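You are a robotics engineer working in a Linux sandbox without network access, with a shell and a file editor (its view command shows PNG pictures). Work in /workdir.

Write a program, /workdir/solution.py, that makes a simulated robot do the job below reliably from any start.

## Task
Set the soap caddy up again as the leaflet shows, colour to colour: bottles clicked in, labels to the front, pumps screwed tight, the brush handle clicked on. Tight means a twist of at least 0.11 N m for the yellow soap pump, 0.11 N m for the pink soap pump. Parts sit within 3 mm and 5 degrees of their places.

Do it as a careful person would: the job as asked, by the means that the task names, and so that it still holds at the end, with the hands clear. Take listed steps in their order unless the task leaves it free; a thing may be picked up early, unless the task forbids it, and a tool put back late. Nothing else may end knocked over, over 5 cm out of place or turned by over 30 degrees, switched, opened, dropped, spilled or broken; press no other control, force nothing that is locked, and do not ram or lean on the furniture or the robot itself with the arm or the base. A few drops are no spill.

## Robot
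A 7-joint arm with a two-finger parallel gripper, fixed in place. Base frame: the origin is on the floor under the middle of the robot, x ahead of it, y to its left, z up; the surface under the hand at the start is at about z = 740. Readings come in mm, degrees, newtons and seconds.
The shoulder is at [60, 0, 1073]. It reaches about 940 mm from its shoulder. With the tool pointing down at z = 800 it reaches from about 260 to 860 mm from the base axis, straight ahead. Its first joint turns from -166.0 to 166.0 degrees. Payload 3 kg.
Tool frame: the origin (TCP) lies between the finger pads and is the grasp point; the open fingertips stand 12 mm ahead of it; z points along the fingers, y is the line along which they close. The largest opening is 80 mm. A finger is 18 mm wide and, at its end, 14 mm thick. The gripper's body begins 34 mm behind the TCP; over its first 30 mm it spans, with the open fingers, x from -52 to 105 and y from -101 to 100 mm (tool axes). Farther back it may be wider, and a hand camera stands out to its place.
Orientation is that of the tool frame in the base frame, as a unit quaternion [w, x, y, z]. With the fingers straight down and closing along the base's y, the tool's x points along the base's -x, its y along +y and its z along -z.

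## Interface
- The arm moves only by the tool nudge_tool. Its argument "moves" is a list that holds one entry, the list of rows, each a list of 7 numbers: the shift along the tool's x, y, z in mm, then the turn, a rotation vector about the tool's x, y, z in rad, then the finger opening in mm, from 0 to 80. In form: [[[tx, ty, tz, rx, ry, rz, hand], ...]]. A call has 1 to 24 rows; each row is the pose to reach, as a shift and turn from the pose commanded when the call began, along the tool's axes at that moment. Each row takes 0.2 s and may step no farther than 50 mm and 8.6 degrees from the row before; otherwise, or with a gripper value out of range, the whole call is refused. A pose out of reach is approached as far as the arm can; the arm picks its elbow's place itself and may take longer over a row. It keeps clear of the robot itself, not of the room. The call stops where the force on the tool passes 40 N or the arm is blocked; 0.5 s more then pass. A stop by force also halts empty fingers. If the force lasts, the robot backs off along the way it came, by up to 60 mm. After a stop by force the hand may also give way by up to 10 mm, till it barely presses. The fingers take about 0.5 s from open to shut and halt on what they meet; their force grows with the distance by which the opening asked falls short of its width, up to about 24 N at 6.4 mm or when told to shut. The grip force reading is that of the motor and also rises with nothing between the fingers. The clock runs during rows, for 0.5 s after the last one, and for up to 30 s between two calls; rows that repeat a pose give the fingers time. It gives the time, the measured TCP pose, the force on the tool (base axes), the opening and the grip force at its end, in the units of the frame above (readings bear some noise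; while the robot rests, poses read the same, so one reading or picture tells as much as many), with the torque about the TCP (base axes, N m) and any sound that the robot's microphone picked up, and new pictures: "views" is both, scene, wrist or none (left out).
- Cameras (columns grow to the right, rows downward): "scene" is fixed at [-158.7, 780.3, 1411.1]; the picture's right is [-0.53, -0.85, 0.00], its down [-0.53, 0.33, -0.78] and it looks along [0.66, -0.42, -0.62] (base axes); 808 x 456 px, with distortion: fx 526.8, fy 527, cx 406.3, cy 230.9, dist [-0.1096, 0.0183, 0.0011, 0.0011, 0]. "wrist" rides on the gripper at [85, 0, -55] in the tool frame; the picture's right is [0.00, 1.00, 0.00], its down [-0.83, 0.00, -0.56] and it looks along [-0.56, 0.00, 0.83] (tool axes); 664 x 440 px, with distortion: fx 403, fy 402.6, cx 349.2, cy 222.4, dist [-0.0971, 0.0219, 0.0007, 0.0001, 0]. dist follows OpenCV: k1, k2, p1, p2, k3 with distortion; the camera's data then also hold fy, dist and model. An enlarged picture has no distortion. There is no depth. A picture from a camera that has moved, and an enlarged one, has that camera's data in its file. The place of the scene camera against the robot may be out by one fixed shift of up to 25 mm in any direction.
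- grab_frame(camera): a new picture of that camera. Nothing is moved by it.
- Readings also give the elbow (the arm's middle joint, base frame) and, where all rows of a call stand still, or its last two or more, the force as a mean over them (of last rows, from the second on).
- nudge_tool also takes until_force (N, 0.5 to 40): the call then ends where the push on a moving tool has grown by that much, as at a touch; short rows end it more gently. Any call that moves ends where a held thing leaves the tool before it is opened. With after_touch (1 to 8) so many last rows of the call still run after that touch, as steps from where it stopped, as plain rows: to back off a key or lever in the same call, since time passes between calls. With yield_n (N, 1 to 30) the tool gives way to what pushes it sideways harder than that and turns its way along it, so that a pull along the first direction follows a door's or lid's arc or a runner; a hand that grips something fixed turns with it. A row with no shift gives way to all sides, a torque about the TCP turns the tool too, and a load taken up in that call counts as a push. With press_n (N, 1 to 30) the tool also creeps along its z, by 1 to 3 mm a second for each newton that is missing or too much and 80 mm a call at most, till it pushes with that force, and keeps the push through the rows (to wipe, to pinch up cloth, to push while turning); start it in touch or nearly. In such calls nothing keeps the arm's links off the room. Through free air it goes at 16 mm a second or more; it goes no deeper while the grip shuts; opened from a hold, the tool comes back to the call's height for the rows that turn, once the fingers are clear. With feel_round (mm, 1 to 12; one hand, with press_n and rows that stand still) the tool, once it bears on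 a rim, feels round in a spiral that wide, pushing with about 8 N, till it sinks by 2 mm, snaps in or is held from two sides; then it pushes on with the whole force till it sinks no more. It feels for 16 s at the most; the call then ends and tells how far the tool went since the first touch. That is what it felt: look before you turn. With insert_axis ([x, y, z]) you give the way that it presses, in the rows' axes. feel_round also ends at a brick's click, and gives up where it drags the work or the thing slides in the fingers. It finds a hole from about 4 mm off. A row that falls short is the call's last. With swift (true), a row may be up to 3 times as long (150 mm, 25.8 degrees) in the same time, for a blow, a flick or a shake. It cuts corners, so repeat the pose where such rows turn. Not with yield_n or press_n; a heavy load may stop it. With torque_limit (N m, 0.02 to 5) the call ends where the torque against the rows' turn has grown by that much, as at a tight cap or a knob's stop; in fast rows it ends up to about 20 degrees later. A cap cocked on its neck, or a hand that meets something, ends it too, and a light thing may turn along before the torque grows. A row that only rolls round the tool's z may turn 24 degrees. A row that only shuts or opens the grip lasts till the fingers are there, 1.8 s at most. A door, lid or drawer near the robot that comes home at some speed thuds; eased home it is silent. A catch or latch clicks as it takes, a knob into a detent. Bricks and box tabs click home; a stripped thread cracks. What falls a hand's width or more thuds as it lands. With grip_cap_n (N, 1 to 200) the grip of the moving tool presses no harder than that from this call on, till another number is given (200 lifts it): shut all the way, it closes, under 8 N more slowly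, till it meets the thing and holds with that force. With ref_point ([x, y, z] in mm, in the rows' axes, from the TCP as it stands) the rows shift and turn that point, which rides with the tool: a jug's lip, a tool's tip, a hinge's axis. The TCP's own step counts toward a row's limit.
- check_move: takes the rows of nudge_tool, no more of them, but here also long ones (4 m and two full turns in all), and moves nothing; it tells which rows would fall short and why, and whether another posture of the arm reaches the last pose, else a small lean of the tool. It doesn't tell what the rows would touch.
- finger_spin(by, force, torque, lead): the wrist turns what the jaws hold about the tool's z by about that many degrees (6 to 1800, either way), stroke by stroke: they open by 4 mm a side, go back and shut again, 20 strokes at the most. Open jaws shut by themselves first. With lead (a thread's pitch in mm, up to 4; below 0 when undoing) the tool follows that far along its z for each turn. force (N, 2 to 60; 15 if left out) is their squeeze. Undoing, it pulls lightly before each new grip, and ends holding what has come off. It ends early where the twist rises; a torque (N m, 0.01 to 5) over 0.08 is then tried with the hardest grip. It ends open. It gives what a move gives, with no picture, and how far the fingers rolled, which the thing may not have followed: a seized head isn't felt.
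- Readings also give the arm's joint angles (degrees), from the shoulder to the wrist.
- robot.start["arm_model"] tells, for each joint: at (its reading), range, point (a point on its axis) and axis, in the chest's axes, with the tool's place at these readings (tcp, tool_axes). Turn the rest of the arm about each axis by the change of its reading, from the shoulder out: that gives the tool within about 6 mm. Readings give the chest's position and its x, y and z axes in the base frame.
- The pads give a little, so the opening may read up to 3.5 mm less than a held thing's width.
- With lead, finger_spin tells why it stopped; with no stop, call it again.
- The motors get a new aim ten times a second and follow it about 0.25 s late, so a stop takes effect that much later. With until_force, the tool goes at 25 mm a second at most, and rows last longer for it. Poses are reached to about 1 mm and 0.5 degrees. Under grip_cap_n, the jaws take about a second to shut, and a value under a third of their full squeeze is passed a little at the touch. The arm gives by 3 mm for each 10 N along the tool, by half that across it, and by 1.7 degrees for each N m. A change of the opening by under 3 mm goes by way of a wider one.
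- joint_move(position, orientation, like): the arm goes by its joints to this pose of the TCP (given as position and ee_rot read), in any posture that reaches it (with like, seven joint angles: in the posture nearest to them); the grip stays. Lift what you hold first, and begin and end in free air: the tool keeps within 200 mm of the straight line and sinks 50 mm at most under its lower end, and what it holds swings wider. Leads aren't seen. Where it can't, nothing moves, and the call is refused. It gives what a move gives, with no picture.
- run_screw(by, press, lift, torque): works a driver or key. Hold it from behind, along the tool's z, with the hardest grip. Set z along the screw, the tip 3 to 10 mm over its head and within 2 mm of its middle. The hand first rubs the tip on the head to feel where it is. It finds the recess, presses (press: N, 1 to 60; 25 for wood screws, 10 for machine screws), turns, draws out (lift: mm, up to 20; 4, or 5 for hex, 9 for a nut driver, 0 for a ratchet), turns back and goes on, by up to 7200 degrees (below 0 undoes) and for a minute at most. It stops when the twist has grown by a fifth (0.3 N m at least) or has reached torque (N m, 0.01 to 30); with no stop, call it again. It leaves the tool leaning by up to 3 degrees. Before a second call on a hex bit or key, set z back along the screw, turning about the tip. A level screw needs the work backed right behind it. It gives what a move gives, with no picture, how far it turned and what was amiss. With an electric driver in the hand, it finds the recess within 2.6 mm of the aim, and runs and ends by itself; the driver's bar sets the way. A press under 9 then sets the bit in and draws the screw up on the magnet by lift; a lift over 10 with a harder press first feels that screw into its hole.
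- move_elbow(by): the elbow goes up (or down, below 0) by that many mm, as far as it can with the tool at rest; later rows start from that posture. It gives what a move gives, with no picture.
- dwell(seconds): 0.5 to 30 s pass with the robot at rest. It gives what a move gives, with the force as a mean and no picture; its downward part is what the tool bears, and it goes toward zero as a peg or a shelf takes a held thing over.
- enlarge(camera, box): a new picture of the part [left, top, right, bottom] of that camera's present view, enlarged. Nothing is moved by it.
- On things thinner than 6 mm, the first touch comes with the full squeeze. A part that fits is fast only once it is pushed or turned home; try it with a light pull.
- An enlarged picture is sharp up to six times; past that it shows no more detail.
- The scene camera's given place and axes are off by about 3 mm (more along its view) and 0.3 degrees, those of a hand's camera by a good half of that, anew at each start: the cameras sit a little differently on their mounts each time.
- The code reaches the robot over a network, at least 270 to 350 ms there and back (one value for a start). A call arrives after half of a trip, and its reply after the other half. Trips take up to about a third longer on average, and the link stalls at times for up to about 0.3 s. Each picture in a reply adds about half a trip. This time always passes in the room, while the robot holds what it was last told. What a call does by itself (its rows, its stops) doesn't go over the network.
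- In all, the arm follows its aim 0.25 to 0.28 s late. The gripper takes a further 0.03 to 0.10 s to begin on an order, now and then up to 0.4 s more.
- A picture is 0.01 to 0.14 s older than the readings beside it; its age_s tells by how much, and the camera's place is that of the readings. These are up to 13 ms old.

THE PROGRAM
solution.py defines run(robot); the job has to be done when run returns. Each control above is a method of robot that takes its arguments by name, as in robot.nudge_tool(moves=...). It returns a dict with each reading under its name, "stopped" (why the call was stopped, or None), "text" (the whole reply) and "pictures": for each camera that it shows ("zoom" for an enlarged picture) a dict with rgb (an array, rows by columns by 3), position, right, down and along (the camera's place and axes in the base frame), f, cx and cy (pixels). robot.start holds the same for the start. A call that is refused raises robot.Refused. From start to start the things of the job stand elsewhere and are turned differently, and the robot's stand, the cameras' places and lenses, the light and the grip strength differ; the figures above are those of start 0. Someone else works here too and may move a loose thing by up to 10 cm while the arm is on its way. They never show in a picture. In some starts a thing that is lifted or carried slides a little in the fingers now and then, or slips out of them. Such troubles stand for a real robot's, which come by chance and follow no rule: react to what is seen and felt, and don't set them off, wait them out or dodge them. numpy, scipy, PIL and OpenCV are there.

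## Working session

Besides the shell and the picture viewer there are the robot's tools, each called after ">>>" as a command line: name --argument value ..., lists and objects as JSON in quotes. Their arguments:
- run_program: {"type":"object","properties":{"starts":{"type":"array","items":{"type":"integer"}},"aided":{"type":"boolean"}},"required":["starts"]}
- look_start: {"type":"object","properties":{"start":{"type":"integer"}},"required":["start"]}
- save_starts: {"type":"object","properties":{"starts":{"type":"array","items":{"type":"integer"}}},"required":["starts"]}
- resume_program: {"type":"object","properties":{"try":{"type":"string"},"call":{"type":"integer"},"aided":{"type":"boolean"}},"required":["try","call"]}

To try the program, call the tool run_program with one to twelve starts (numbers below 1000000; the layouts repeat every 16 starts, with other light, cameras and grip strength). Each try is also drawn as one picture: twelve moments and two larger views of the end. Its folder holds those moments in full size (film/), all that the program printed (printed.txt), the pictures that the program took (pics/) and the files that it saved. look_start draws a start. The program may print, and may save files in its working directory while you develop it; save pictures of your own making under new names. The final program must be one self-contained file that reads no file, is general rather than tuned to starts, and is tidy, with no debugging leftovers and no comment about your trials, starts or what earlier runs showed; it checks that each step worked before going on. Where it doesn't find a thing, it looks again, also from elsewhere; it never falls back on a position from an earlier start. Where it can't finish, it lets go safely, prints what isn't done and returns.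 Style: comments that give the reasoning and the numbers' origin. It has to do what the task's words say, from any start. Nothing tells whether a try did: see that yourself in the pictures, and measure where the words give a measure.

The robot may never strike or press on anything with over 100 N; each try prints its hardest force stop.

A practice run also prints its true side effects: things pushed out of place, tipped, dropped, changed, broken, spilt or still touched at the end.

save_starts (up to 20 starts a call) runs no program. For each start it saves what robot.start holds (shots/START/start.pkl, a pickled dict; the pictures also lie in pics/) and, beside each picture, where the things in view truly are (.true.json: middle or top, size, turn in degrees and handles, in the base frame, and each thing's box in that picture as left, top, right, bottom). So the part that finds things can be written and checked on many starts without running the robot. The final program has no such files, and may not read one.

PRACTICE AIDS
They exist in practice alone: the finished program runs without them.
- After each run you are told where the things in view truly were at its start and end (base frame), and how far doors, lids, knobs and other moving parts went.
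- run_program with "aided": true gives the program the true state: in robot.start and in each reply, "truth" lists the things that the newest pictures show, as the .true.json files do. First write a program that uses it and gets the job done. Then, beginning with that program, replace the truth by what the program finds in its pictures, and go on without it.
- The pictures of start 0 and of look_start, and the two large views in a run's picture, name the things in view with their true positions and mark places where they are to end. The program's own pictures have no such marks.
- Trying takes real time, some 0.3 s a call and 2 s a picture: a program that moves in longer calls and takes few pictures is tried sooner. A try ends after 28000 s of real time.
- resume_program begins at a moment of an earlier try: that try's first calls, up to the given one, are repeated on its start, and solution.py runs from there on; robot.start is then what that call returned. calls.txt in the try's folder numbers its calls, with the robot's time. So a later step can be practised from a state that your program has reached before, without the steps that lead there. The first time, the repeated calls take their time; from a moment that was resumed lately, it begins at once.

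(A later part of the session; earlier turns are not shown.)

```bash
cd /workdir; cat dev/a_geom.py dev/b_things.py
```

```text
import collections
import functools
import heapq
import itertools
import re

import cv2
import numpy as np
from scipy.spatial import ConvexHull
from scipy.spatial.transform import Rotation

# ---------------------------------------------------------------------------
# Poses: 4 x 4 matrices, in mm and degrees
# ---------------------------------------------------------------------------

X, Y, Z = np.eye(3)
TABLE = 740.0


def shift(x=0.0, y=0.0, z=0.0):
    T = np.eye(4)
    T[:3, 3] = x, y, z
    return T


def turn(axis, degrees):
    return twisted(np.r_[0, 0, 0, unit(axis) * np.radians(degrees)])


def unit(v):
    v = np.asarray(v, float)
    return v / np.maximum(np.linalg.norm(v, axis=-1, keepdims=True), 1e-9)


def inverse(T):
    return np.linalg.inv(T)


def apply(T, points):
    return np.asarray(points, float) @ T[:3, :3].T + T[:3, 3]


def rotvec(T):
    return Rotation.from_matrix(T[..., :3, :3]).as_rotvec()


def twisted(twist):
    """The pose made of a shift and a rotation vector (rad); many at once if given in rows."""
    twist = np.asarray(twist, float)
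    rows = twist.reshape(-1, 6)
    T = np.tile(np.eye(4), (len(rows), 1, 1))
    T[:, :3, :3], T[:, :3, 3] = Rotation.from_rotvec(rows[:, 3:]).as_matrix(), rows[:, :3]
    return T.reshape(twist.shape[:-1] + (4, 4))


def gap(A, B):
    """How far two poses are apart: mm and degrees."""
    return np.linalg.norm(A[:3, 3] - B[:3, 3]), np.degrees(np.linalg.norm(rotvec(inverse(A) @ B)))


def twist_of(T):
    return np.concatenate([T[..., :3, 3], rotvec(T)], axis=-1)


def heading(v):
    return np.degrees(np.arctan2(v[1], v[0]))


def angle(u, v):
    return np.degrees(np.arccos(np.clip(unit(u) @ unit(v), -1, 1)))


def wrap(degrees):
    return (degrees + 180) % 360 - 180


def about(point, T):
    """The turn T, made about a point."""
    return shift(*point) @ T @ shift(*-np.asarray(point, float))


def swing(u, v):
    """The smallest turn that takes direction u into v."""
    axis = np.cross(u, v)
    if np.linalg.norm(axis) < 1e-9:
        axis = np.cross(u, [0.6, 0.64, 0.48])
    return turn(axis, angle(u, v))


# ---------------------------------------------------------------------------
# Shapes: unions of convex pieces, used both for seeing and for keeping clear
# ---------------------------------------------------------------------------

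def block(xs, ys, zs, rounding=0.0):
    corners = np.array(list(itertools.product(xs, ys, zs)), float)
    if not rounding:
        return corners
    outward = np.sign(corners - corners.mean(0))
    octant = unit([p for p in itertools.product(range(4), repeat=3) if sum(p) == 3])
    return np.vstack([c + rounding * s * (octant - 1) for c, s in zip(corners, outward)])


def lathe(*profile, sides=24, at=(0, 0)):
    """A round piece from (radius, height) pairs."""
    a = np.arange(sides) * 2 * np.pi / sides
    return np.vstack([np.c_[at[0] + r * np.cos(a), at[1] + r * np.sin(a), np.full(sides, z)] for r, z in profile])


def rod(a, b, radius):
    a, b = np.asarray(a, float), np.asarray(b, float)
    return apply(shift(*a) @ swing(Z, unit(b - a)), lathe((radius, 0), (radius, np.linalg.norm(b - a)), sides=12))


def wall(outline, section):
    """The mitred pieces of a closed wall; the section holds (outward offset, height) pairs."""
    outline = np.asarray(outline, float)
    along = unit(np.roll(outline, -1, 0) - outline)
    out = np.c_[along[:, 1], -along[:, 0]]
    before = np.roll(out, 1, 0)
    mitre = (out + before) / (1 + (out * before).sum(1, keepdims=True))
    ribs = [np.array([[*(p + d * m), z] for d, z in section]) for p, m in zip(outline, mitre)]
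    return [np.vstack([ribs[i - 1], ribs[i]]) for i in range(len(ribs))]


def oblong(x, half_x, half_y):
    return [(x - half_x, -half_y), (x + half_x, -half_y), (x + half_x, half_y), (x - half_x, half_y)]


class Solid:
    """A union of convex pieces, each given by its corner points and kept as the planes of its faces."""

    def __init__(self, pieces):
        self.hulls = [ConvexHull(corners) for corners in pieces]
        planes = [h.equations[np.unique(h.equations.round(3), axis=0, return_index=True)[1]] for h in self.hulls]
        self.planes = np.vstack(planes).astype(np.float32)
        self.first = np.cumsum([0] + [len(p) for p in planes[:-1]])
        self.corners = np.vstack(pieces)
        self.middle = (self.corners.min(0) + self.corners.max(0)) / 2
        self.radius = np.linalg.norm(self.corners - self.middle, axis=1).max()

    def heights(self, points):
        return points.astype(np.float32) @ self.planes[:, :3].T + self.planes[:, 3]

    def distance(self, points):
        """Signed distance of points (shape's frame) from the skin; somewhat too small off corners."""
        return np.concatenate([np.maximum.reduceat(self.heights(points[i:i + 4000]), self.first, axis=1).min(1)
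                               for i in range(0, len(points), 4000)] or [np.zeros(0)])

    def hides(self, points, eye, grow=-0.15):
        """Whether the shape, grown by so many mm, stands between each point and the eye."""
        hidden = np.zeros(len(points), bool)
        rays = unit(points - eye)
        near = np.linalg.norm(np.cross(rays, self.middle - eye), axis=1) < self.radius + grow + 1
        if near.any():
            a, b = self.heights(points[near]) - grow, self.heights(eye[None]) - grow
            with np.errstate(divide='ignore', invalid='ignore'):
                cut = a / (a - b)
            enter = np.maximum.reduceat(np.where(a > 0, np.where(b > 0, 2, cut), 0), self.first, axis=1)
            leave = np.minimum.reduceat(np.where((b > 0) & (a <= 0), cut, 1), self.first, axis=1)
            hidden[near] = (enter < leave).any(1)
        return hidden


class Shape(Solid):
    """A solid made of (corner points, colour) pairs, with points along its edges and over its skin."""

    def __init__(self, pieces, spacing=3.0):
        super().__init__([corners for corners, _ in pieces])
        self.colours = np.array([colour for _, colour in pieces])
        skin = np.vstack([self._skin(hull, spacing * 1.3, k) for k, hull in enumerate(self.hulls)])
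        skin = skin[self.distance(skin[:, :3] + 0.2 * skin[:, 3:6]) > 0]
        self.skin, self.skin_normal, self.skin_colour = skin[:, :3], skin[:, 3:6], self.colours[skin[:, 6].astype(int)]
        edges = np.vstack([self._edges(hull, spacing, k) for k, hull in enumerate(self.hulls)])
        p, n0, n1 = edges[:, :3], edges[:, 6:9], edges[:, 9:12]

        def in_other(points, depth=0.0):
            inside = np.maximum.reduceat(self.heights(points), self.first, axis=1) < -depth
            inside[np.arange(len(points)), edges[:, 13].astype(int)] = False
            return inside.any(1)

        # Where another piece buries the edge, or carries one of its faces on, there is no edge to see.
        keep = ~in_other(p, 0.1)
        for n, other in ((n0, n1), (n1, n0)):
            past = p + 0.3 * unit(other - n * (n * other).sum(1)[:, None])
            keep &= ~in_other(past - 0.1 * n) | in_other(past + 0.1 * n)
        edges = edges[keep]
        self.edge, self.edge_along, self.edge_n0, self.edge_n1 = (edges[:, i:i + 3] for i in (0, 3, 6, 9))
        self.edge_length = edges[:, 12]
        self.edge_sharp = (self.edge_n0 * self.edge_n1).sum(1) < np.cos(np.radians(52))
        self.cloud = np.vstack([self.skin, self.edge[self.edge_sharp]])

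    @staticmethod
    def _edges(hull, spacing, k):
        rows = []
        normals = hull.equations[:, :3]
        for i, (face, neighbours) in enumerate(zip(hull.simplices, hull.neighbors)):
            for corner, j in enumerate(neighbours):
                if j > i and normals[i] @ normals[j] < 0.9995:
                    a, b = hull.points[face[corner - 1]], hull.points[face[corner - 2]]
                    length = np.linalg.norm(b - a)
                    n = max(1, round(length / spacing))
                    rest = np.r_[(b - a) / length, normals[i], normals[j], length / n, k]
                    rows.append(np.c_[a + (np.arange(n)[:, None] + 0.5) / n * (b - a), np.tile(rest, (n, 1))])
        return np.vstack(rows)

    @staticmethod
    def _skin(hull, spacing, k):
        """Evenly scattered points (an additive low-discrepancy sequence) with their normals."""
        a, b, c = hull.points[hull.simplices].transpose(1, 0, 2)
        area = np.cumsum(np.linalg.norm(np.cross(b - a, c - a), axis=1) / 2)
        n = max(12, int(area[-1] / spacing ** 2))
        face = np.searchsorted(area, (np.arange(n) + 0.5) / n * area[-1])
        u, v = (np.arange(n)[:, None] * [0.754878, 0.569840] % 1).T[:, :, None]
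        u = np.sqrt(u)
        return np.c_[a[face] + u * (b - a)[face] + u * v * (c - b)[face], hull.equations[face, :3], np.full(n, k)]

    def outline(self, eye):
        """The edge points seen from the eye: their indices, and which of them are on a silhouette."""
        to_eye = unit(eye - self.edge)
        f0, f1 = (self.edge_n0 * to_eye).sum(1), (self.edge_n1 * to_eye).sum(1)
        rim = (f0 > 0) != (f1 > 0)
        seen = np.flatnonzero(rim | (self.edge_sharp & (f0 > 0)))
        seen = seen[~self.hides(self.edge[seen] + 0.4 * to_eye[seen], eye)]
        return seen, rim[seen]


# ---------------------------------------------------------------------------
# The things, as measured in pictures. Each has its origin in the middle of its
# foot and z up; its front (colour strips, label, spout, purple side) is at -y.
# ---------------------------------------------------------------------------

GREY, WOOD, BRISTLE, YELLOW, PINK, PURPLE, DARK, BLUE, UNKNOWN = range(9)
FLOOR = 14.0                                   # the caddy's floor, on which all parts stand
SOCKET = {YELLOW: -113.0, PINK: 113.0}         # places along the caddy
TRAY, CUP = -31.0, 50.0
RACK_PLATE = 4.0
SHELF = 82.0                                   # the drying stand's top, on which the collars rest
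STAND_HOLES = (-55.0, 0.0, 55.0)
LEVELS = TABLE + np.array([0, FLOOR, FLOOR + RACK_PLATE])
COLLAR_LOOSE, COLLAR_TIGHT = 106.0, 98.0       # a pump's collar over its bottle's foot
STUD_SEAT = 36.0                               # the handle's foot over the brush head's


def painted(colour, *pieces):
    return [(piece, colour) for piece in pieces]


def caddy_pieces():
    def rim(outline, thickness, top, chamfer):
        return wall(outline, [(0, FLOOR - 1), (thickness, FLOOR - 1), (thickness, top), (chamfer, top),
                              (0, top - chamfer)])

    pieces = painted(GREY, block((-155, 155), (-50, 50), (2, FLOOR), 1.8), *rim(oblong(TRAY, 39, 23), 5, 22, 2),
                     *rim(lathe((22.2, 0), at=(CUP, 0))[:, :2], 4, 34, 2))
    for colour, x in SOCKET.items():
        pieces += painted(GREY, *rim(oblong(x, 28, 28), 6, 40, 3.3))
        pieces += painted(colour, block((x - 22, x + 22), (-22, 22), (FLOOR - 1, FLOOR + 0.3)),
                          block((x - 30, x + 30), (-50.3, -49), (4, 12)))
    return pieces


def stand_pieces():
    return painted(WOOD, block((-85, 85), (-35, 35), (0, 7.5), 1.5), block((-85, 85), (-25, 25), (74.3, SHELF)),
                   block((-85, -77.2), (-25, 25), (7, 75)), block((77.2, 85), (-25, 25), (7, 75)))


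def leaflet_pieces():
    return painted(GREY, apply(shift(y=-95) @ turn(X, -29.5), block((-211, 211), (0, 3), (0, 304))),
                   block((-211, 211), (-95, 95), (0, 3)))


def rack_pieces():
    pieces = [block((-38, 38), (-21.8, 21.8), (0, 3.6), 1)]
    for side in (-1, 1):
        pieces.append(rod((-28.2, side * 20, 42.3), (28.2, side * 20, 42.3), 1.8))
        for end in (-1, 1):
            knee = (end * 30, side * 17, 34.6)
            pieces += [rod((end * 30, side * 17, 3), knee, 2), rod(knee, (end * 28.2, side * 20, 42.3), 2)]
    return painted(GREY, *pieces)


def sponge_pieces():
    return [(block((-37, 37), (-13.5, 6.6), (0, 56), 3.5), PURPLE), (block((-37, 37), (6.6, 13.7), (0, 56), 2.4), DARK)]


def head_pieces():
    return [(lathe((20.7, 0), (17.4, 20)), BRISTLE), (lathe((21, 20), (21, 30.4), (8, 36), sides=32), WOOD),
            (lathe((4.5, 35), (4.5, 45.5), (3, 47), sides=16), GREY)]


def bottle_pieces(colour):
    return painted(colour, block((-27, 27), (-27, 27), (0, 93.4), 5), lathe((15, 93), (12.3, 99)),
                   lathe((12.3, 94), (12.3, 112))) + [(block((-22, 22), (-27.3, -26), (36, 76)), GREY)]


def pump_pieces(colour):
    """The origin is at the collar's lower rim."""
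    return [(lathe((17, 0), (17, 17.9), (13.5, 20.8), sides=32), colour)] + painted(
        GREY, lathe((4, 20), (4, 36), sides=16), lathe((11.4, 35), (11.4, 46), (6.9, 47.8)),
        rod((0, -8, 42.6), (0, -29.3, 42.6), 2.6), rod((0, -29.3, 42.6), (0, -35.1, 36.1), 2.6),
        lathe((2.9, -70), (2.9, 1), sides=12))


def handle_pieces():
    return [(lathe((9.7, 0), (9.7, 13.5)), GREY),
            (lathe((10.1, 13.5), (11.5, 50), (12.6, 100), (12.2, 108.6), (7.8, 116)), WOOD)]
```

```bash
cd /workdir; cat dev/c_arm.py dev/e_thing.py
```

```text
# ---------------------------------------------------------------------------
# The arm and its hand
# ---------------------------------------------------------------------------

DOWN = turn(Y, 180)                            # the tool pointing straight down
OPEN = 80.0


class Trouble(Exception):
    """A step didn't go as expected; the robot frees its hand, looks again and retries."""


def tool_pose(position, yaw, tilt=(0.0, 0.0)):
    """Any pose of the tool, as a turn about the upright and then a tilt from straight down (rad)."""
    return shift(*position) @ turn(Z, yaw) @ twisted([0, 0, 0, *tilt, 0]) @ DOWN


def yaw_and_tilt(T):
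    lean = swing(Z, -T[:3, 2])
    yaw = heading((inverse(lean) @ T @ DOWN)[:3, 0])
    return yaw, apply(turn(Z, -yaw), rotvec(lean))[:2]


def between(A, B, parts, turning=0.0):
    """Poses on the way from A to B. With equal tilts the tool only turns about the upright, so that what it
    holds stays level; of the turns that lead there it makes the one nearest to so many degrees."""
    (yaw, tilt), (end_yaw, end_tilt) = yaw_and_tilt(A), yaw_and_tilt(B)
    by = turning + wrap(end_yaw - yaw - turning)
    return [tool_pose(A[:3, 3] + s * (B - A)[:3, 3], yaw + s * by, tilt + s * (end_tilt - tilt)) for s in parts]


def effort(A, B, mm, degrees, turning=0.0):
    """How many steps of so many mm and degrees the way from A to B takes."""
    (yaw, tilt), (end_yaw, end_tilt) = yaw_and_tilt(A), yaw_and_tilt(B)
    turned = np.hypot(turning + wrap(end_yaw - yaw - turning), np.degrees(np.linalg.norm(end_tilt - tilt)))
    return max(gap(A, B)[0] / mm, turned / degrees, 1e-6)


def sampled(A, B, turning):
    n = int(np.ceil(effort(A, B, 20, 8, turning)))
    return between(A, B, np.arange(1, n + 1) / n, turning)


@functools.lru_cache(maxsize=None)
def fingers(opening):
    pieces = []
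    for side in (-1, 1):
        inner = side * opening / 2
        pad = block((-9, 9), (inner, inner + side * 15), (-6, 12))
        root = block((-10.5, 10.5), (inner + side * 2, inner + side * 27), (-36, -22))
        pieces += [pad, np.vstack([pad[pad[:, 2] < 0], root])]
    return Solid(pieces)


@functools.lru_cache(maxsize=None)
def hand(opening):
    """In the tool frame: the fingers, the body, the box on its one side, the camera and its bracket on
    the other, and the wrist's last link."""
    body = np.vstack([block((-24, 24), (-102, 102), (-34, -35)), block((-32, 32), (-104, 104), (-55, -102))])
    return Solid([hull.points for hull in fingers(opening).hulls] + [
        body, block((-52, -28), (-18, 18), (-86, -44)), block((70, 112), (-22, 22), (-88, -46)),
        block((28, 95), (-15, 15), (-104, -72)), lathe((48, -100), (62, -130), (62, -215), sides=12)])


class Kinematics:
    """The arm's joints as the robot describes them, for many postures at once."""

    def __init__(self, start):
        model, chest = start['arm_model'], np.eye(4)
        chest[:3, :3], chest[:3, 3] = np.transpose(start['chest axes']), start['chest position']
        self.points, self.axes = apply(chest, model['point']), unit(np.array(model['axis']) @ chest[:3, :3].T)
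        self.at, self.limits = np.array(model['at']), np.array(model['range']).T
        self.tool = reading_pose(start)
        self.shoulder = self.points[1]

    def forward(self, q):
        """The tool's poses, and a point on and the direction of each joint's axis."""
        T, points, axes = np.tile(np.eye(4), (len(q), 1, 1)), [], []
        for point, axis, by in zip(self.points, self.axes, np.radians(q - self.at).T[:, :, None, None]):
            points.append(T[:, :3, :3] @ point + T[:, :3, 3])
            axes.append(T[:, :3, :3] @ axis)
            K = np.zeros((4, 4))
            K[:3, :3] = np.cross(np.eye(3), axis)
            K[:3, 3] = -K[:3, :3] @ point
            T = T + T @ (np.sin(by) * K + (1 - np.cos(by)) * (K @ K))
        return T @ self.tool, np.stack(points, 1), np.stack(axes, 1)

    def solve(self, poses, q=None, rounds=25):
        """Postures for the poses, elbow up unless begun from q, and the degrees that each has to spare
        to a joint's end or to the stretched elbow; negative where the pose isn't reached."""
        poses = np.asarray(poses)
        if q is None:
            q = np.tile([0.0, 20, 0, 100, 0, 60, 0], (len(poses), 1))
            q[:, 0] = heading((poses[:, :3, 3] - 150 * poses[:, :3, 2] - self.shoulder).T)
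            middle = self.limits[:, 6].mean()
            R = poses[:, :3, :3] @ DOWN[:3, :3]
            yaw = np.degrees(np.arctan2(R[:, 1, 0] - R[:, 0, 1], R[:, 0, 0] + R[:, 1, 1]))
            q[:, 6] = middle + wrap(q[:, 0] - yaw - middle)
        low, high = self.limits.copy()
        low[3] = 34                                # at 27 degrees the elbow is stretched
        mobility = np.array([1, 1, 0.3, 1, 1, 1, 1])   # the third joint swings the elbow aside
        for _ in range(rounds):
            T, points, axes = self.forward(q)
            error = np.c_[(poses - T)[:, :3, 3] / 300, rotvec(poses @ inverse(T))]
            if np.abs(error).max() < 1e-3:
                break
            J = np.concatenate([np.cross(axes, T[:, None, :3, 3] - points) / 300, axes], axis=2)
            moved = J * mobility[:, None]
            step = (moved @ np.linalg.solve(J.transpose(0, 2, 1) @ moved + 1e-3 * np.eye(6), error[..., None]))[..., 0]
            step /= np.maximum(1, np.abs(step).max(1, keepdims=True) / 0.4)
            q = np.clip(q + np.degrees(step), low, high)
        spare = np.minimum(q - low, high - q).min(1)
        return q, np.where(np.abs(error).max(1) < 4e-3, spare, -1.0)

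    def follow(self, q, poses):
        """The postures along a row of near poses, or None if a joint would come to its end."""
        way = []
        for pose in poses:
            (q,), (spare,) = self.solve([pose], q[None], rounds=8)
            if spare < 1:
                return None
            way.append(q)
        return np.array(way)

    def links(self, q):
        """Rods with round ends: upper arm, elbow, forearm, its bulge to one side, wrist, and last joint's motor."""
        _, (points,), (axes,) = self.forward(np.array([q]))
        shoulder, upper, elbow, wrist, last = points[[1, 2, 3, 5, 6]]
        last, fore = last + axes[6] * (axes[6] @ (wrist - last)), wrist - 350 * axes[4]
        return [(shoulder, upper, 75), (elbow - 50 * axes[3], elbow + 50 * axes[3], 70), (fore, wrist, 66),
                ((fore + wrist) / 2, wrist + 80 * axes[5], 55), (wrist, last, 62),
                (last - 45 * axes[6], last + 60 * axes[6], 55)]

    def body(self, q):
        """The arm and its pedestal as a solid, generously, for what they hide from the scene camera."""
        column = (self.shoulder * [1, 1, 0], self.shoulder, 110)
        return Solid([rod(a - r * unit(b - a), b + r * unit(b - a), r + 25) for a, b, r in self.links(q) + [column]])


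def reading_pose(reading):
    T = shift(*reading['position'])
    T[:3, :3] = Rotation.from_quat(np.roll(reading['ee_rot'], -1)).as_matrix()
    return T


class Arm:
    """Sends the moves and keeps the latest reading."""

    def __init__(self, robot):
        self.robot, self.kinematics = robot, Kinematics(robot.start)
        self.asked, self.heard, self.pops = OPEN, [], 0
        self.note(robot.start)
        self.aim = self.pose                   # the pose last commanded, from which the rows count

    def note(self, reply):
        self.reading, self.pose, self.joints = reply, reading_pose(reply), np.array(reply['joint angles'])
        self.width = reply['grip_width']
        self.listen(reply)
        return reply['stopped']

    def listen(self, reply):
        for sounds in re.findall(r'heard: ([^\n;]*)', reply.get('text', '')):
            self.heard += re.findall('snap|pop', sounds)
            self.pops += sounds.count('pop')

    def nudge(self, twists, **options):
        """Runs rows given in the tool's frame and tells why they were stopped, if they were."""
        rows = [[*map(float, twist), float(self.asked)] for twist in twists]
        stopped = self.note(self.robot.nudge_tool(moves=[rows], **options))
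        # Each move misses its aim afresh by about a millimetre, so one reading only corrects the aim in part.
        aim = self.aim @ twisted(twists[-1])
        lost = stopped or 'press_n' in options or max(gap(aim, self.pose)) > 4
        self.aim = self.pose if lost else aim @ twisted(0.3 * twist_of(inverse(aim) @ self.pose))
        if stopped and 'left the tool' in stopped:
            raise Trouble('the thing slipped out of the fingers')
        return stopped

    def move(self, goal, step=45.0, turning=0.0, eased=True, **options):
        """Goes straight to a pose, at most step mm a row. A row may turn 8.6 degrees and a call has 24
        rows; easing in and out like a cosine makes the fastest row 1.57 times the mean one."""
        rows = effort(self.aim, goal, step, 7.5, turning) * (1.57 if eased else 1)
        calls = int(np.ceil(rows / 24))
        for end in between(self.aim, goal, np.arange(1, calls + 1) / calls, turning):
            n = min(24, int(np.ceil(rows / calls)))
            parts = np.arange(1, n + 1) / n
            poses = between(self.aim, end, (1 - np.cos(np.pi * parts)) / 2 if eased else parts)
            stopped = self.nudge(twist_of(inverse(self.aim) @ np.array(poses)), **options)
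            if stopped:
                return stopped
        return None

    def reach(self, goal, **options):
        """A move through free air, which has to arrive."""
        stopped = self.move(goal, **options)
        mm, degrees = gap(self.pose, goal)
        if stopped or mm > 12 or degrees > 3:
            raise Trouble('the arm did not arrive: %s' % (stopped or 'short by %.0f mm, %.0f degrees' % (mm, degrees)))

    def settle(self, goal):
        """Goes there once more if the arm has missed a pose by more than usual."""
        if max(gap(self.pose, goal)) > 1.6:
            self.reach(goal, step=10)

    def grip(self, opening, **options):
        self.asked = opening
        self.nudge(np.zeros((1, 6)), **options)

    def creep(self, goal, step=5.0):
        """A slow move among things, which ends at any touch; tells whether there was one."""
        return bool(self.move(goal, step=step, eased=False, until_force=3.5))

    def press(self, force, rows=16, feel_round=None):
        """Bears straight down. The hand gives way sideways, so that chamfers guide it and the caddy isn't
        shoved, or else feels round for the hole."""
        options = {'feel_round': feel_round} if feel_round else {'yield_n': 1}
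        self.nudge(np.zeros((rows, 6)), press_n=force, insert_axis=(-self.pose[2, :3]).tolist(), **options)

    @property
    def snapped(self):
        return self.heard[-1:] == ['snap']

    @property
    def twist(self):
        """The torque against a clockwise turn of the tool while it points down."""
        return self.reading['wrist_torque'][2]

    def lift_elbow(self):
        """Rolling the wrist to and fro lets the elbow drift aside, where it costs reach and hangs low."""
        if 35 < abs(self.joints[2]) < 90:      # farther round, lifting it would wind the shoulder up
            self.note(self.robot.move_elbow(by=300))

    def unwind(self):
        """Rolls the wrist away from its end, where the arm can come to a deadlock."""
        by = np.clip(self.joints[6] - self.kinematics.limits[:, 6].mean(), -90, 90)
        self.move(self.aim @ turn(Z, -by))
        self.lift_elbow()

    def by_joints(self, goal, like):
        orientation = np.roll(Rotation.from_matrix(goal[:3, :3]).as_quat(), 1)
        try:
            self.note(self.robot.joint_move(position=goal[:3, 3].tolist(), orientation=orientation.tolist(),
                                            like=like.tolist()))
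        except self.robot.Refused as refusal:
            raise Trouble('the arm cannot go there: %s' % refusal)
        self.aim = self.pose

    def can_follow(self, path):
        """Asks the robot, whose choice of the elbow's place decides, whether it can go along a path."""
        poses = np.array(path)[np.unique(np.linspace(0, len(path) - 1, 24).astype(int))]
        twists = twist_of(inverse(self.pose) @ poses)
        for before, twist in zip(twists, twists[1:]):      # past half a turn the vector has to go on growing
            beyond = twist[3:] - 2 * np.pi * unit(twist[3:])
            if np.linalg.norm(beyond - before[3:]) < np.linalg.norm(twist[3:] - before[3:]):
                twist[3:] = beyond
        try:
            reply = self.robot.check_move(moves=[[[*map(float, twist), float(self.asked)] for twist in twists]])
        except self.robot.Refused:
            return False
        self.listen(reply)
        return not reply.get('would fall short')


# ---------------------------------------------------------------------------
# What is known of each thing, and the ways to hold it
# ---------------------------------------------------------------------------

# pose: the tool in the thing's frame; width: what the fingers should find; cost: 0 for the best way
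Grasp = collections.namedtuple('Grasp', 'pose width cost')
ROUND = range(0, 360, 15)
LEANS = (0, 10, -10, 20, -20, 32, -32, 45, -45, 58, -58, 70, -70, 80, -80)


def turns(count):
    return np.array([turn(Z, k * 360 / count) for k in range(count)])


def grasps(point, width, yaws, cost=0.0, leans=LEANS, backs=(0, 6)):
    """The hand leans only about the line along which it closes, so that the pads lie flat. It may stay a
    few mm back, to keep the fingertips off what lies below."""
    return [Grasp(shift(*point) @ turn(Z, yaw) @ turn(Y, lean) @ DOWN @ shift(z=-back), width,
                  cost + abs(lean) / 15 + (back / 4 if min(backs) == 0 else 0))
            for yaw in yaws for lean in leans for back in backs]


class Thing:
    """colour is the one to search for; lookalikes are the turns that leave the outline much the same;
    same are those that change nothing; height is the level at which the origin stands at the start;
    depth is how much higher than in its place it stands if it meets the place's rim."""

    def __init__(self, name, pieces, colour, holds=(), lookalikes=1, same=1, height=TABLE, depth=12.0, spacing=3.0,
                 printed=False):
        self.name, self.shape, self.colour, self.printed = name, Shape(pieces, spacing), colour, printed
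        self.marks, self.holds, self.height, self.depth = Marks(self.shape), holds, height, depth
        self.lookalikes, self.same = turns(lookalikes), turns(same)
        self.spouted = lookalikes > 4
        self.lever = 0.7 * self.shape.radius
        self.pose = None                       # None while it isn't known
        self.likely = []                       # poses to try first when looking for it
        self.views = []                        # those taken since it last moved
        self.way_known = False                 # whether its lookalikes are told apart
        self.lifted = False                    # whether the hand has had it, so that it may be anywhere
        self.seated = False                    # set in by the hand, which felt it go home
        self.fast = False                      # clicked in, or screwed tight
        self.spoilt = []                       # grasps with which something has gone wrong

    @property
    def middle(self):
        return apply(self.pose, self.shape.middle)

    @property
    def upright(self):
        return angle(self.pose[:3, 2], Z) < 8

    def covers(self, point, margin=0):
        """Whether a point is over its foot."""
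        return self.pose is not None and \
            (np.abs(apply(inverse(self.pose), point)[:2]) < self.shape.corners.max(0)[:2] + margin).all()

    def off(self, goal):
        """How far it is from a pose: its middle in mm, and in degrees."""
        turned = angle(self.pose[:3, 2], goal[:3, 2]) if len(self.same) > 4 else \
            min(gap(self.pose @ S, goal)[1] for S in self.same)
        return np.linalg.norm(self.middle - apply(goal, self.shape.middle)), turned

    def forget(self):
        if self.pose is not None:
            self.likely = [self.pose] + self.likely[:2]
        self.pose, self.views, self.way_known = None, [], False


class Things:
    def __init__(self):
        across, along = (0, 180), (90, 270)
        self.leaflet = Thing('leaflet', leaflet_pieces(), GREY, spacing=8, printed=True)
        self.caddy = Thing('caddy', caddy_pieces(), GREY, lookalikes=2)
        self.stand = Thing('drying stand', stand_pieces(), WOOD, same=2)
        # The rack is held across its two top bars, or at need by the legs of one hoop.
        self.rack = Thing('rack', rack_pieces(), GREY, same=2, depth=8, spacing=2, holds=(
            [grasp for x in (0, -12, 12, -23, 23) for grasp in grasps((x, 0, 41), 44, across, abs(x) / 12)]
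            + grasps((0, -17, 26), 64, along, 5) + grasps((0, 17, 26), 64, along, 5)))
        # Fingertips 43 mm over the sponge's foot stay above the rack's bars.
        self.sponge = Thing('sponge', sponge_pieces(), PURPLE, lookalikes=2, holds=(
            grasps((0, 0, 55), 27, across, backs=(0, 2)) + grasps((0, 0, 44), 27, across, 2)
            + grasps((0, 0, 42), 74, along, 3) + grasps((-22, 0, 44), 27, across, 4)
            + grasps((22, 0, 44), 27, across, 4)))
        # The cup's rim comes 20 mm up the brush head, and the pads take the wood above it.
        self.head = Thing('brush head', head_pieces(), WOOD, same=24, holds=(
            grasps((0, 0, 33), 42, ROUND, backs=(0, 3)) + grasps((0, 0, 25), 42, ROUND, 2)))
        self.handle = Thing('brush handle', handle_pieces(), WOOD, same=24, height=TABLE + 8, holds=(
            grasps((0, 0, 97), 25, ROUND, backs=(0,)) + grasps((0, 0, 85), 25, ROUND, 2, backs=(0, 6))))
        self.bottles, self.pumps = {}, {}
        for colour, word in ((YELLOW, 'yellow'), (PINK, 'pink')):
            self.bottles[colour] = Thing(word + ' bottle', bottle_pieces(colour), colour, lookalikes=4, holds=(
                grasps((0, 0, 83), 54, across + along) + grasps((0, 0, 72), 54, across + along, 1, backs=(0, 8, 14))))
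            # At 17 mm up the collar the pump's head stays 3 mm clear of the hand's body. A pump that lies with
            # its spout up can only be taken by its head.
            self.pumps[colour] = Thing(word + ' pump', pump_pieces(colour), colour, lookalikes=90, spacing=2,
                                       height=TABLE + SHELF, depth=5, holds=(
                grasps((0, 0, 17), 34, ROUND, backs=(0,)) + grasps((0, 0, 11), 34, ROUND, 1, backs=(0, 5))
                + grasps((0, 0, 41), 23, ROUND, 5, backs=(0, 4, 8))))
        # Large and plainly coloured things come first: what they account for can't mislead the later ones.
        self.all = [self.leaflet, self.caddy, *self.bottles.values(), self.sponge, self.stand, *self.pumps.values(),
                    self.handle, self.head, self.rack]

    def others(self, *but):
        return [thing for thing in self.all if thing.pose is not None and thing not in but]

    def hangs(self, thing):
        """A pump or the handle may hang in any of the stand's holes."""
        if self.stand.pose is None or thing.height == TABLE:
            return []
        return [self.stand.pose @ shift(x, 0, thing.height - TABLE) for x in STAND_HOLES]

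    def place_of(self, part):
        """Where the leaflet shows a part."""
        places = {self.rack: (TRAY, 0, 0), self.sponge: (TRAY, 0, RACK_PLATE), self.head: (CUP, 0, 0),
                  self.handle: (CUP, 0, STUD_SEAT)}
        for colour, x in SOCKET.items():
            places[self.bottles[colour]], places[self.pumps[colour]] = (x, 0, 0), (x, 0, COLLAR_TIGHT)
        return self.caddy.pose @ shift(z=FLOOR) @ shift(*places[part])

    def in_place(self, part):
        """Within the task's 3 mm and 5 degrees. The rims leave a part that was felt to go home less play than
        that, except for the sponge; so what pictures show beyond it, up to half as much again, is their error."""
        if part.pose is None or self.caddy.pose is None:
            return False
        mm, degrees = np.array(part.off(self.place_of(part))) / (1.5 if part.seated and part is not self.sponge else 1)
        return mm < 3 and degrees < 5
```

```bash
cd /workdir; cat dev/f_plan.py dev/g_job.py
```

```text
# ---------------------------------------------------------------------------
# Planning: ways to hold and to go that are in reach and keep clear
# ---------------------------------------------------------------------------

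FAR = 25.0                                     # clearances are told up to this
ABOVE_ALL = TABLE + 190                        # the tallest thing, a loose pump on its bottle, ends 168 mm up
CAMERA_ELEVATION = 55.8                        # of the hand's camera while the tool points down
HAND_CAMERA = shift(85, 0, -55) @ turn(Y, CAMERA_ELEVATION - 90) @ turn(Z, 90)

Plan = collections.namedtuple('Plan', 'grasp goal cost')


def spread(width):
    """The opening with which to come and go: 6 mm to spare on each side."""
    return min(OPEN, width + 12.0)


def lowest(solid, pose):
    return (solid.corners @ pose[2, :3]).min() + pose[2, 3]


def raised(pose, by):
    return shift(z=by) @ pose


def above_all(pose):
    """The pose, raised till the whole hand is above everything."""
    return raised(pose, max(0, ABOVE_ALL - lowest(hand(OPEN), pose)))


def eye_pose(target, azimuth, elevation, distance):
    """The tool's pose from which its camera looks at a point."""
    pose = tool_pose((0, 0, 0), azimuth, (0, np.radians(elevation - CAMERA_ELEVATION)))
    camera = pose @ HAND_CAMERA
    return shift(*(target - distance * camera[:3, 2] - camera[:3, 3])) @ pose


def way_out(thing, grasp):
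    """How far the open hand goes back along its fingers till they are clear of the thing."""
    points = apply(inverse(grasp.pose), thing.shape.cloud)
    return max(30.0, 12 + 10 - points[np.abs(points[:, 0]) < 20, 2].min())


class Room:
    """The obstacles: the table, some things, and the scene camera, which stands near the arm."""

    def __init__(self, things, kinematics, camera):
        self.kinematics, self.camera = kinematics, camera
        self.clouds = [(thing.middle, thing.shape.radius, apply(thing.pose, thing.shape.cloud).astype(np.float32))
                       for thing in things]
        self.high = np.vstack([camera] + [cloud[cloud[:, 2] > TABLE + 60][::6] for _, _, cloud in self.clouds])

    def clearance(self, solid, poses):
        """The least distance of a solid from the obstacles over some poses."""
        least, low, high = FAR, solid.corners.min(0), solid.corners.max(0)
        for pose in poses:
            least = min(least, lowest(solid, pose) - TABLE)
            back, centre = inverse(pose).astype(np.float32), apply(pose, solid.middle)
            for middle, radius, cloud in self.clouds:
                if least > 0 and np.linalg.norm(middle - centre) < radius + solid.radius + least:
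                    points = cloud @ back[:3, :3].T + back[:3, 3]
                    points = points[((points > low - least) & (points < high + least)).all(1)]
                    least = min(least, solid.distance(points).min(initial=FAR))
            if least <= 0:
                break
        return least

    def arm_clear(self, postures):
        for q in postures:
            for a, b, radius in self.kinematics.links(q):
                along = ((self.high - a) @ (b - a) / ((b - a) @ (b - a))).clip(0, 1)
                distance = np.linalg.norm(self.high - a - along[:, None] * (b - a), axis=1) - radius
                if distance.min() < 10 or distance[0] < 70 or min(a[2], b[2]) < TABLE + radius + 10:
                    return False
        return True

    def headroom(self, thing, pose, margin=9.0):
        """How far above a pose the thing is clear of all that stands round it."""
        for by in np.arange(160.0, 0, -4):
            if self.clearance(thing.shape, [raised(pose, by)]) < margin:
                return by + 4
        return 12.0

    def visit(self, tool, grasp, back, least):
        """The cost of the hand's coming to a pose and leaving it, with and without the thing."""
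        open_hand, out = hand(spread(grasp.width)), tool @ shift(z=-back)
        rise = np.arange(0, max(1, ABOVE_ALL - lowest(open_hand, out)), 30)
        clear = self.clearance(open_hand, [tool, tool @ shift(z=-back / 2)] + [raised(out, by) for by in rise])
        if clear >= least:
            clear = min(clear, self.clearance(hand(grasp.width), [raised(tool, by) for by in (15, 40, 75)]))
        return np.inf if clear < least else 4 * max(0, 1 - clear / 12) ** 2

    def reach(self, tools, back=45):
        """The cost of each pose to the arm, which also has to be able to draw back from it and to rise."""
        tools = np.asarray(tools)
        q, spare = self.kinematics.solve(tools)
        if back:
            for poses in (shift(z=80) @ tools, [above_all(tool) for tool in tools @ shift(z=-back)]):
                spare = np.minimum(spare, self.kinematics.solve(poses, q, rounds=12)[1])
        lean = np.degrees(np.arccos(-tools[:, 2, 2].clip(-1, 1)))
        return np.where((spare > 5) & (lean < 85), np.maximum(0, 20 - spare) / 6 + (lean / 45) ** 2, np.inf), q

    def plans(self, thing, goals=None, holds=None):
        """Ways to take a thing and, if goals are given, to set it down at one of them; the best first."""
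        holds = [g for g in holds or thing.holds if (thing.pose @ g.pose)[2, 2] < -0.4]
        if not holds:
            return
        reach, postures = self.reach([thing.pose @ g.pose for g in holds])
        # Costs are only worked out for what is first in the queue, and put it back by as much.
        queue = [(g.cost + r + 1.5 * sum(max(gap(g.pose, other.pose)) < 16 for other in thing.spoilt), k, None, False)
                 for k, (g, r) in enumerate(zip(holds, reach)) if r < np.inf]
        heapq.heapify(queue)
        count, visits = itertools.count(), {}
        while queue:
            cost, k, place, checked = heapq.heappop(queue)
            grasp = holds[k]
            if checked:
                yield Plan(grasp, place and goals[place[1]], cost)
            elif place is None:
                own = thing.shape.cloud
                if hand(grasp.width + 7).distance(apply(inverse(grasp.pose), own)).min() < 2.5:
                    continue
                cost += self.visit(thing.pose @ grasp.pose, grasp, way_out(thing, grasp), 2.0)
                if cost == np.inf or not self.arm_clear([postures[k]]):
                    continue
                if goals is None:
                    heapq.heappush(queue, (cost, k, (), True))
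                    continue
                for j, (r, q) in enumerate(zip(*self.reach(np.asarray(goals) @ grasp.pose))):
                    if r < np.inf:
                        rolled = abs(q[6] - postures[k][6]) / 400
                        heapq.heappush(queue, (cost + r + rolled, k, (next(count), j, q), False))
            else:
                tool = goals[place[1]] @ grasp.pose
                key = (*tool[:3].round(1).ravel(), grasp.width)
                if key not in visits:
                    visits[key] = self.visit(tool, grasp, way_out(thing, grasp), 0.5) \
                        if self.arm_clear([place[2]]) else np.inf
                if visits[key] < np.inf:
                    heapq.heappush(queue, (cost + visits[key], k, place, True))

    def routes(self, start, q, goal, solids, floor):
        """Ways up, across and down, each leg as (pose, degrees turned); the lowest and shortest first.
        solids ride with the tool, and cross with their lowest points above the floor."""
        level = max(pose[2, 3] + max(0, *(floor - lowest(solid, pose @ at) for solid, at in solids))
                    for pose in (start, goal))
        inward = unit((self.kinematics.shoulder - (start + goal)[:3, 3] / 2) * [1, 1, 0])
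        short = wrap(yaw_and_tilt(goal)[0] - yaw_and_tilt(start)[0])
        turnings = short, short - np.copysign(360, short)
        for rise, aside, turning in itertools.product((0, 25, 50, 85, 130, 200), (0, 90, -90), turnings):
            up, over = (raised(pose, level + rise - pose[2, 3]) for pose in (start, goal))
            legs = [(up, 0), (over, turning), (goal, 0)]
            if aside:                          # all the turning is done at a place nearer in or farther out
                via = (up + over)[:3, 3] / 2 + aside * inward
                before, after = (shift(*(via - pose[:3, 3])) @ pose for pose in (up, over))
                legs[1:2] = [(before, 0), (after, turning), (over, 0)]
            paths = [sampled(a, *leg) for a, leg in zip([start] + [pose for pose, _ in legs], legs)]
            crossing = sum(paths[1:-1], [])
            if all(self.clearance(solid, [pose @ at for pose in crossing]) >= 10 for solid, at in solids) \
                    and all(self.clearance(solid, [pose @ at for pose in paths[-1]]) >= 1 for solid, at in solids):
                postures = self.kinematics.follow(q, sum(paths, []))
                if postures is not None and self.arm_clear(postures[::2]):
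                    yield legs, sum(paths, [])


# ---------------------------------------------------------------------------
# Looking, and keeping track of where everything is
# ---------------------------------------------------------------------------

def leeway(mm, degrees, freedom):
    return np.repeat([mm, np.radians(degrees)], 3) * freedom


class Watcher:
    """Moves the hand through free air, takes pictures and keeps the things' poses up to date."""

    def __init__(self, robot):
        self.robot, self.arm, self.things = robot, Arm(robot), Things()
        self.kinematics = self.arm.kinematics
        self.cameras = {'wrist': Camera(2, 0.2), 'scene': Camera(20, 0.3)}
        self.held = self.in_hand = self.sought = self.grasp = self.table = None
        self.calibrated = False
        self.first_view = self.view(robot.start['pictures']['scene'], 'scene')

    def room(self, *but):
        return Room(self.things.others(self.held, *but), self.kinematics, self.first_view.given[:3, 3])

    def view(self, picture, camera):
        opening = float(round(self.arm.width))
        if camera == 'wrist':                  # the pads' ridges stand 2 mm proud
            parts = [(fingers(max(0.0, opening - 3)), self.arm.pose), (fingers(opening), self.arm.pose)]
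        else:
            parts = [(hand(opening), self.arm.pose), (self.kinematics.body(self.arm.joints), np.eye(4))]
        return View(picture, self.cameras[camera], parts)

    def look(self, camera='wrist'):
        """A picture of its own, since one that comes with a move may be from before the arm stood still."""
        reply = self.robot.grab_frame(camera=camera)
        self.arm.listen(reply)
        if self.held:
            self.held.pose = self.arm.pose @ self.in_hand
        return self.view(reply['pictures'][camera], camera)

    def travel(self, goal, floor=ABOVE_ALL):
        """Goes to a pose by a clear way. The empty hand crosses above everything, since things may have been
        moved; a held thing is carried no higher than it has to be, as long as all things' places are known."""
        arm = self.arm
        solids = [(hand(float(round(arm.width))), np.eye(4))]
        if self.held:
            solids.append((self.held.shape, self.in_hand))
            floor = TABLE + 15 if self.things.others() == self.things.all else floor
        arm.lift_elbow()
        if abs(arm.joints[2]) > 70 and not self.held:
            self.repose(goal)
        for last in (bool(self.held), True):
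            for legs, path in itertools.islice(self.room().routes(arm.pose, arm.joints, goal, solids, floor), 6):
                if arm.can_follow(path):
                    for pose, turning in legs:
                        if max(abs(turning), *gap(arm.aim, pose)) > 2:
                            arm.reach(pose, turning=turning, step=35 if self.held else 48)
                    return
            if last:
                raise Trouble('there is no clear way for the ' + (self.held.name if self.held else 'hand'))
            self.repose(goal)

    def repose(self, goal):
        """Where no straight way leads, or the shoulder is wound up, the arm goes by its joints to a plain posture
        on the goal's side, high enough for the 50 mm that such a move may sink."""
        arm, shoulder = self.arm, self.kinematics.shoulder
        high = ABOVE_ALL + 170
        plain = tool_pose(shoulder * [1, 1, 0] + 560 * unit((goal[:3, 3] - shoulder) * [1, 1, 0]) + high * Z,
                          yaw_and_tilt(goal)[0])
        arm.move(above_all(arm.pose), step=25)
        for remedy in (arm.unwind, lambda: arm.move(shift(*(plain - arm.pose)[:3, 3] / 2) @ arm.pose)):
            arm.move(raised(arm.pose, max(0, high - arm.pose[2, 3])))
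            if lowest(hand(OPEN), arm.pose) < ABOVE_ALL + 50:
                remedy()
        arm.by_joints(plain, self.kinematics.solve([plain])[0][0])

    def survey(self, again=False):
        """Pictures from 540 mm of all of the table that is in reach; other ones the second time."""
        top = self.table or TableTop([self.first_view])
        offsets = top.points[top.inside > 0] - self.kinematics.shoulder
        offsets = offsets[np.hypot(*offsets.T[:2]) < 800]
        centre = heading(offsets.mean(0))
        # A picture reaches some 35 degrees round to each side.
        span = np.clip(np.percentile(wrap(heading(offsets.T) - centre), [3, 97]) + [18, -18], [-45, 20], [-20, 45])
        views = []
        for k, azimuth in enumerate(centre + np.linspace(*span, 5)):
            radius, elevation = ((560, 76), (780, 64))[(k + again) % 2]
            target = self.kinematics.shoulder * [1, 1, 0] + apply(turn(Z, azimuth), [radius, 0, TABLE])
            self.travel(eye_pose(target, azimuth, elevation, 540), floor=1060)
            views.append(self.look())
        return views

    def refine(self, thing, views, freedom=None, mm=6.0):
        """Fits a thing by its edges. One that stands on the table or in the caddy is level; one that hangs in
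        the stand or on another part may lean a little."""
        if freedom is None:
            level = np.abs(LEVELS - thing.pose[2, 3]).min() < 0.01
            freedom = TUMBLED if not thing.upright else STANDING if level else np.array([1, 1, 0.2, 0.1, 0.1, 1])
        fit({thing: leeway(mm, 2 * mm, freedom)}, views, self.things.others(thing),
            reaches=(4, 2.5, 1.5, 1, 0.6, 0.4)[0 if mm > 3 else 2:])

    def borne_out(self, thing, views, enough=0.5):
        """A figure from 0 to 1; a true pose gets over 0.75, a false one seldom over 0.55."""
        colour, edge, shown = support(thing, views, self.things.others(thing))
        return colour * edge * min(1.0, shown / enough)

    def search(self, thing, views):
        """Tries the likely poses, then upright ones anywhere, then any at all. Tells whether it was found."""
        evidence = Evidence(thing, views, self.things.others(thing), None if thing.printed else self.table)
        size, things = max(10.0, thing.shape.radius / 5), self.things

        def rounds():
            yield thing.likely + self.usual_places(thing), None
            for height, freedom in ((thing.height, STANDING), (None, TUMBLED), (None, TUMBLED)):
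                poses = evidence.guesses(2500 if height else 9000, height)
                if len(poses) and (height or thing.holds):
                    yield [evidence.climb(poses, freedom, size, 40 if height else 120)[0]], freedom

        best, best_pose = 0.55, None
        for poses, freedom in rounds():
            for thing.pose in poses:
                for _ in range(2):
                    thing.pose = which_way(thing, views, self.things.others(thing))[0]
                    self.refine(thing, views, freedom)
                    if thing.printed:
                        self.slide(thing, views)
                quality = self.borne_out(thing, views)
                # The empty tray's rim and shadows look much like the rack, so any other place for it comes first.
                if thing is things.rack and not thing.seated and things.caddy.covers(thing.middle):
                    quality = min(quality, 0.56) * thing.lifted
                if thing.holds and things.leaflet.covers(thing.middle, margin=10):
                    quality = 0                # only its picture
                if quality > best:
                    best, best_pose = quality, thing.pose
            if best > 0.72:
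                break
        thing.pose, thing.views = best_pose, [view for view in views if view.camera is self.cameras['wrist']]
        if best_pose is not None:
            self.set_level(thing)
        return best_pose is not None

    def slide(self, thing, views):
        """The leaflet's long edges don't tell where it is along them, and the wall behind is as grey as it is."""
        poses, qualities = [thing.pose @ shift(x) for x in np.arange(-90, 91, 2.5)], []
        for thing.pose in poses:
            qualities.append(self.borne_out(thing, views))
        thing.pose = poses[np.argmax(qualities)]

    def usual_places(self, thing):
        """Besides the stand, a part may be in its place already; a pump also loosely."""
        things = self.things
        if not thing.holds or things.caddy.pose is None:
            return things.hangs(thing)
        rises = (0, COLLAR_LOOSE - COLLAR_TIGHT) if thing.spouted else (0,)
        return things.hangs(thing) + [raised(things.place_of(thing), by) for by in rises]

    def set_level(self, thing):
        """A thing found within the fit's error of standing on the table or in the caddy does stand there. The
        sponge looks the same upside down: it is taken to have turned as little as can be."""
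        if thing is self.things.sponge:
            top = thing.likely[0][:3, 2] if thing.likely else Z
            if thing.pose[:3, 2] @ top < 0 if abs(thing.pose[2, 2]) < 0.5 else thing.pose[2, 2] < 0:
                thing.pose = thing.pose @ about(thing.shape.middle * Z, turn(Y, 180))
        floor = min(LEVELS, key=lambda z: abs(thing.pose[2, 3] - z))
        if angle(thing.pose[:3, 2], Z) < 5 and abs(thing.pose[2, 3] - floor) < 3 and thing.height == TABLE:
            level = turn(Z, heading(thing.pose[:3, 0]))
            thing.pose = shift(*(thing.middle - apply(level, thing.shape.middle))[:2], floor) @ level

    def look_at(self, thing, earlier=(), distance=250, above=0):
        """A close picture from above everything: from a side that shows the thing well and is unlike
        those of the earlier views."""
        room, middle, options = self.room(), thing.middle + above * Z, []
        others, points = self.things.others(thing), apply(thing.pose, thing.shape.skin[::20])
        sides = [unit(view.pose[:3, 3] - middle) for view in earlier]
        for azimuth, elevation in itertools.product(range(0, 360, 30), (56, 42, 72)):
            pose = eye_pose(middle, azimuth, elevation, distance)
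            lacking = max(0, ABOVE_ALL - lowest(hand(OPEN), pose)) / np.sin(np.radians(elevation))
            pose = eye_pose(middle, azimuth, elevation, distance + lacking)
            eye = (pose @ HAND_CAMERA)[:3, 3]
            hidden = np.zeros(len(points), bool)
            for other in others:
                hidden |= other.shape.hides(*(apply(inverse(other.pose), p) for p in (points, eye)))
            new = min([angle(eye - middle, side) for side in sides] + [60])
            mm, degrees = gap(self.arm.pose, pose)
            options.append((3 * hidden.mean() - new / 20 + abs(elevation - 54) / 40 + degrees / 400, pose))
        reach, postures = room.reach([pose for _, pose in options], back=0)
        for k in np.argsort([cost for cost, _ in options] + reach)[:12]:
            pose = options[k][1]
            if reach[k] < np.inf and room.clearance(hand(OPEN), [pose]) > 15 and room.arm_clear([postures[k]]):
                self.travel(pose)
                return self.look()
        raise Trouble('there is no place from which to look at the ' + thing.name)

    def tell_way(self, thing):
        """Turns a thing's pose to where its label, spout or dark side is, if its views show that. A spout is
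        too thin to be told from afar."""
        pose, lead = which_way(thing, thing.views, self.things.others(thing))
        note('way', thing.name, lead)
        close = any(np.linalg.norm(view.pose[:3, 3] - thing.middle) < 400 for view in thing.views)
        sure = close and lead > 0.35 if thing.spouted else lead > 0.25
        if sure or not thing.way_known:
            thing.pose, thing.way_known = pose, sure
        return thing.way_known

    def find(self, thing):
        """Looks for a thing from where the hand is, then over the whole table, then again from elsewhere.
        What seems to be it is looked at closely from two sides."""
        for attempt in range(3):
            views = [self.look('scene')] + (self.survey(again=attempt == 2) if attempt else [self.look()])
            if not self.search(thing, views) and not self.suspect(thing, views):
                continue
            close = [self.look_at(thing)]
            close.append(self.look_at(thing, close))
            thing.forget()
            if self.search(thing, close):
                return
        raise Trouble('the %s is not to be found' % thing.name)

    def suspect(self, thing, views):
        """Takes the best match by colour alone as a place worth a closer look."""
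        evidence = Evidence(thing, views, self.things.others(thing), self.table)
        poses = evidence.guesses(6000)
        if len(poses):
            pose, score = evidence.climb(poses, TUMBLED)
            thing.pose = pose if score > 0.25 else None
        return thing.pose is not None

    def study(self, thing):
        """Makes sure of a thing's pose, and tells whether it could also be seen which way it faces."""
        if thing.pose is None:
            self.find(thing)
        for _ in range(3):
            if thing.way_known or self.tell_way(thing):
                return True
            self.confirm(thing, self.look_at(thing, thing.views))
        return self.tell_way(thing)

    def confirm(self, thing, view, mm=6.0):
        """Betters a thing's pose by a new close view, and tells whether that shows enough of it to do so.
        It is trouble if the thing isn't there any more."""
        before = thing.pose
        if support(thing, [view], self.things.others(thing))[2] < 0.3:
            return False
        self.refine(thing, [view], mm=mm)
        if not thing.way_known:
            thing.pose = which_way(thing, thing.views + [view], self.things.others(thing))[0]
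        if self.borne_out(thing, [view], enough=0.3) < 0.42:
            thing.pose = before
            thing.forget()
            raise Trouble('the %s is not where it was' % thing.name)
        moved = np.linalg.norm(thing.middle - apply(before, thing.shape.middle)) > 3
        thing.views = [view] if moved else thing.views + [view]
        self.refine(thing, thing.views[-3:], mm=2)
        return True

    def review(self, views):
        """Forgets whatever the views plainly show not to be in its place; that is trouble."""
        def missing(thing, view):
            others = self.things.others(thing)
            if np.linalg.norm(view.pose[:3, 3] - thing.middle) > 450:
                return vacated(thing, view, others)
            colour, edge, shown = support(thing, [view], others)
            return shown > 0.5 and (colour < 0.45 or edge < 0.35)

        gone = [thing for thing in self.things.others(self.held) if any(missing(thing, view) for view in views)]
        for thing in gone:
            thing.forget()
        if gone:
            raise Trouble('moved: ' + ', '.join(thing.name for thing in gone))

    def look_round(self):
        """Finds everything, then corrects both cameras' places by the things' edges."""
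        things = self.things
        views = self.survey()
        self.table = TableTop(views)
        for thing in things.all:
            thing.forget()
        for thing in things.all:
            self.search(thing, views)
        if things.leaflet.pose is None:
            self.search(things.leaflet, views + [self.look('scene')])
        if things.caddy.pose is None:
            views += self.survey(again=True)
            if not self.search(things.caddy, views):
                raise Trouble('the caddy is not to be found')
        # Seen from all sides, the caddy only stays in one place if the hand's camera is where it is taken to be.
        close = []
        for _ in range(4):
            close.append(self.look_at(things.caddy, close, distance=330))
        standing = [thing for thing in things.others(things.leaflet) if thing.pose[2, 3] == TABLE]
        fit({thing: leeway(5, 5, STANDING) for thing in standing}, views + close, things.others(*standing),
            [self.cameras['wrist']], reaches=(3, 2, 1.5, 1, 0.6, 0.4))
        for thing in things.others():
            if self.borne_out(thing, close) > 0.6:
                thing.views += close
            if thing not in standing:
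                self.refine(thing, thing.views)
        self.place_scene_camera(self.look('scene'))
        self.calibrated = True

    def place_scene_camera(self, view):
        """It may be out by 25 mm: first the shift that suits the colours best, then the edges."""
        known, camera = self.things.others(), view.camera
        shifts = twisted(np.c_[list(itertools.product(range(-28, 29, 4), repeat=3)), np.zeros((15 ** 3, 3))])
        shifts = shifts[np.linalg.norm(shifts[:, :3, 3], axis=1) < 31]
        colours = view.unexplained([], None)
        best = shifts[sum(thing.marks.score(shifts @ thing.pose, view, colours) for thing in known).argmax()]
        camera.correction = shift(*(-best[:3, 3] @ view.given[:3, :3]))
        fit({thing: np.zeros(6) for thing in known if not thing.printed}, [view], [self.things.leaflet][:
            self.things.leaflet in known], [camera], reaches=(4, 3, 2, 1.5))
        if self.things.leaflet in known:
            self.refine(self.things.leaflet, self.things.leaflet.views + [view])
```

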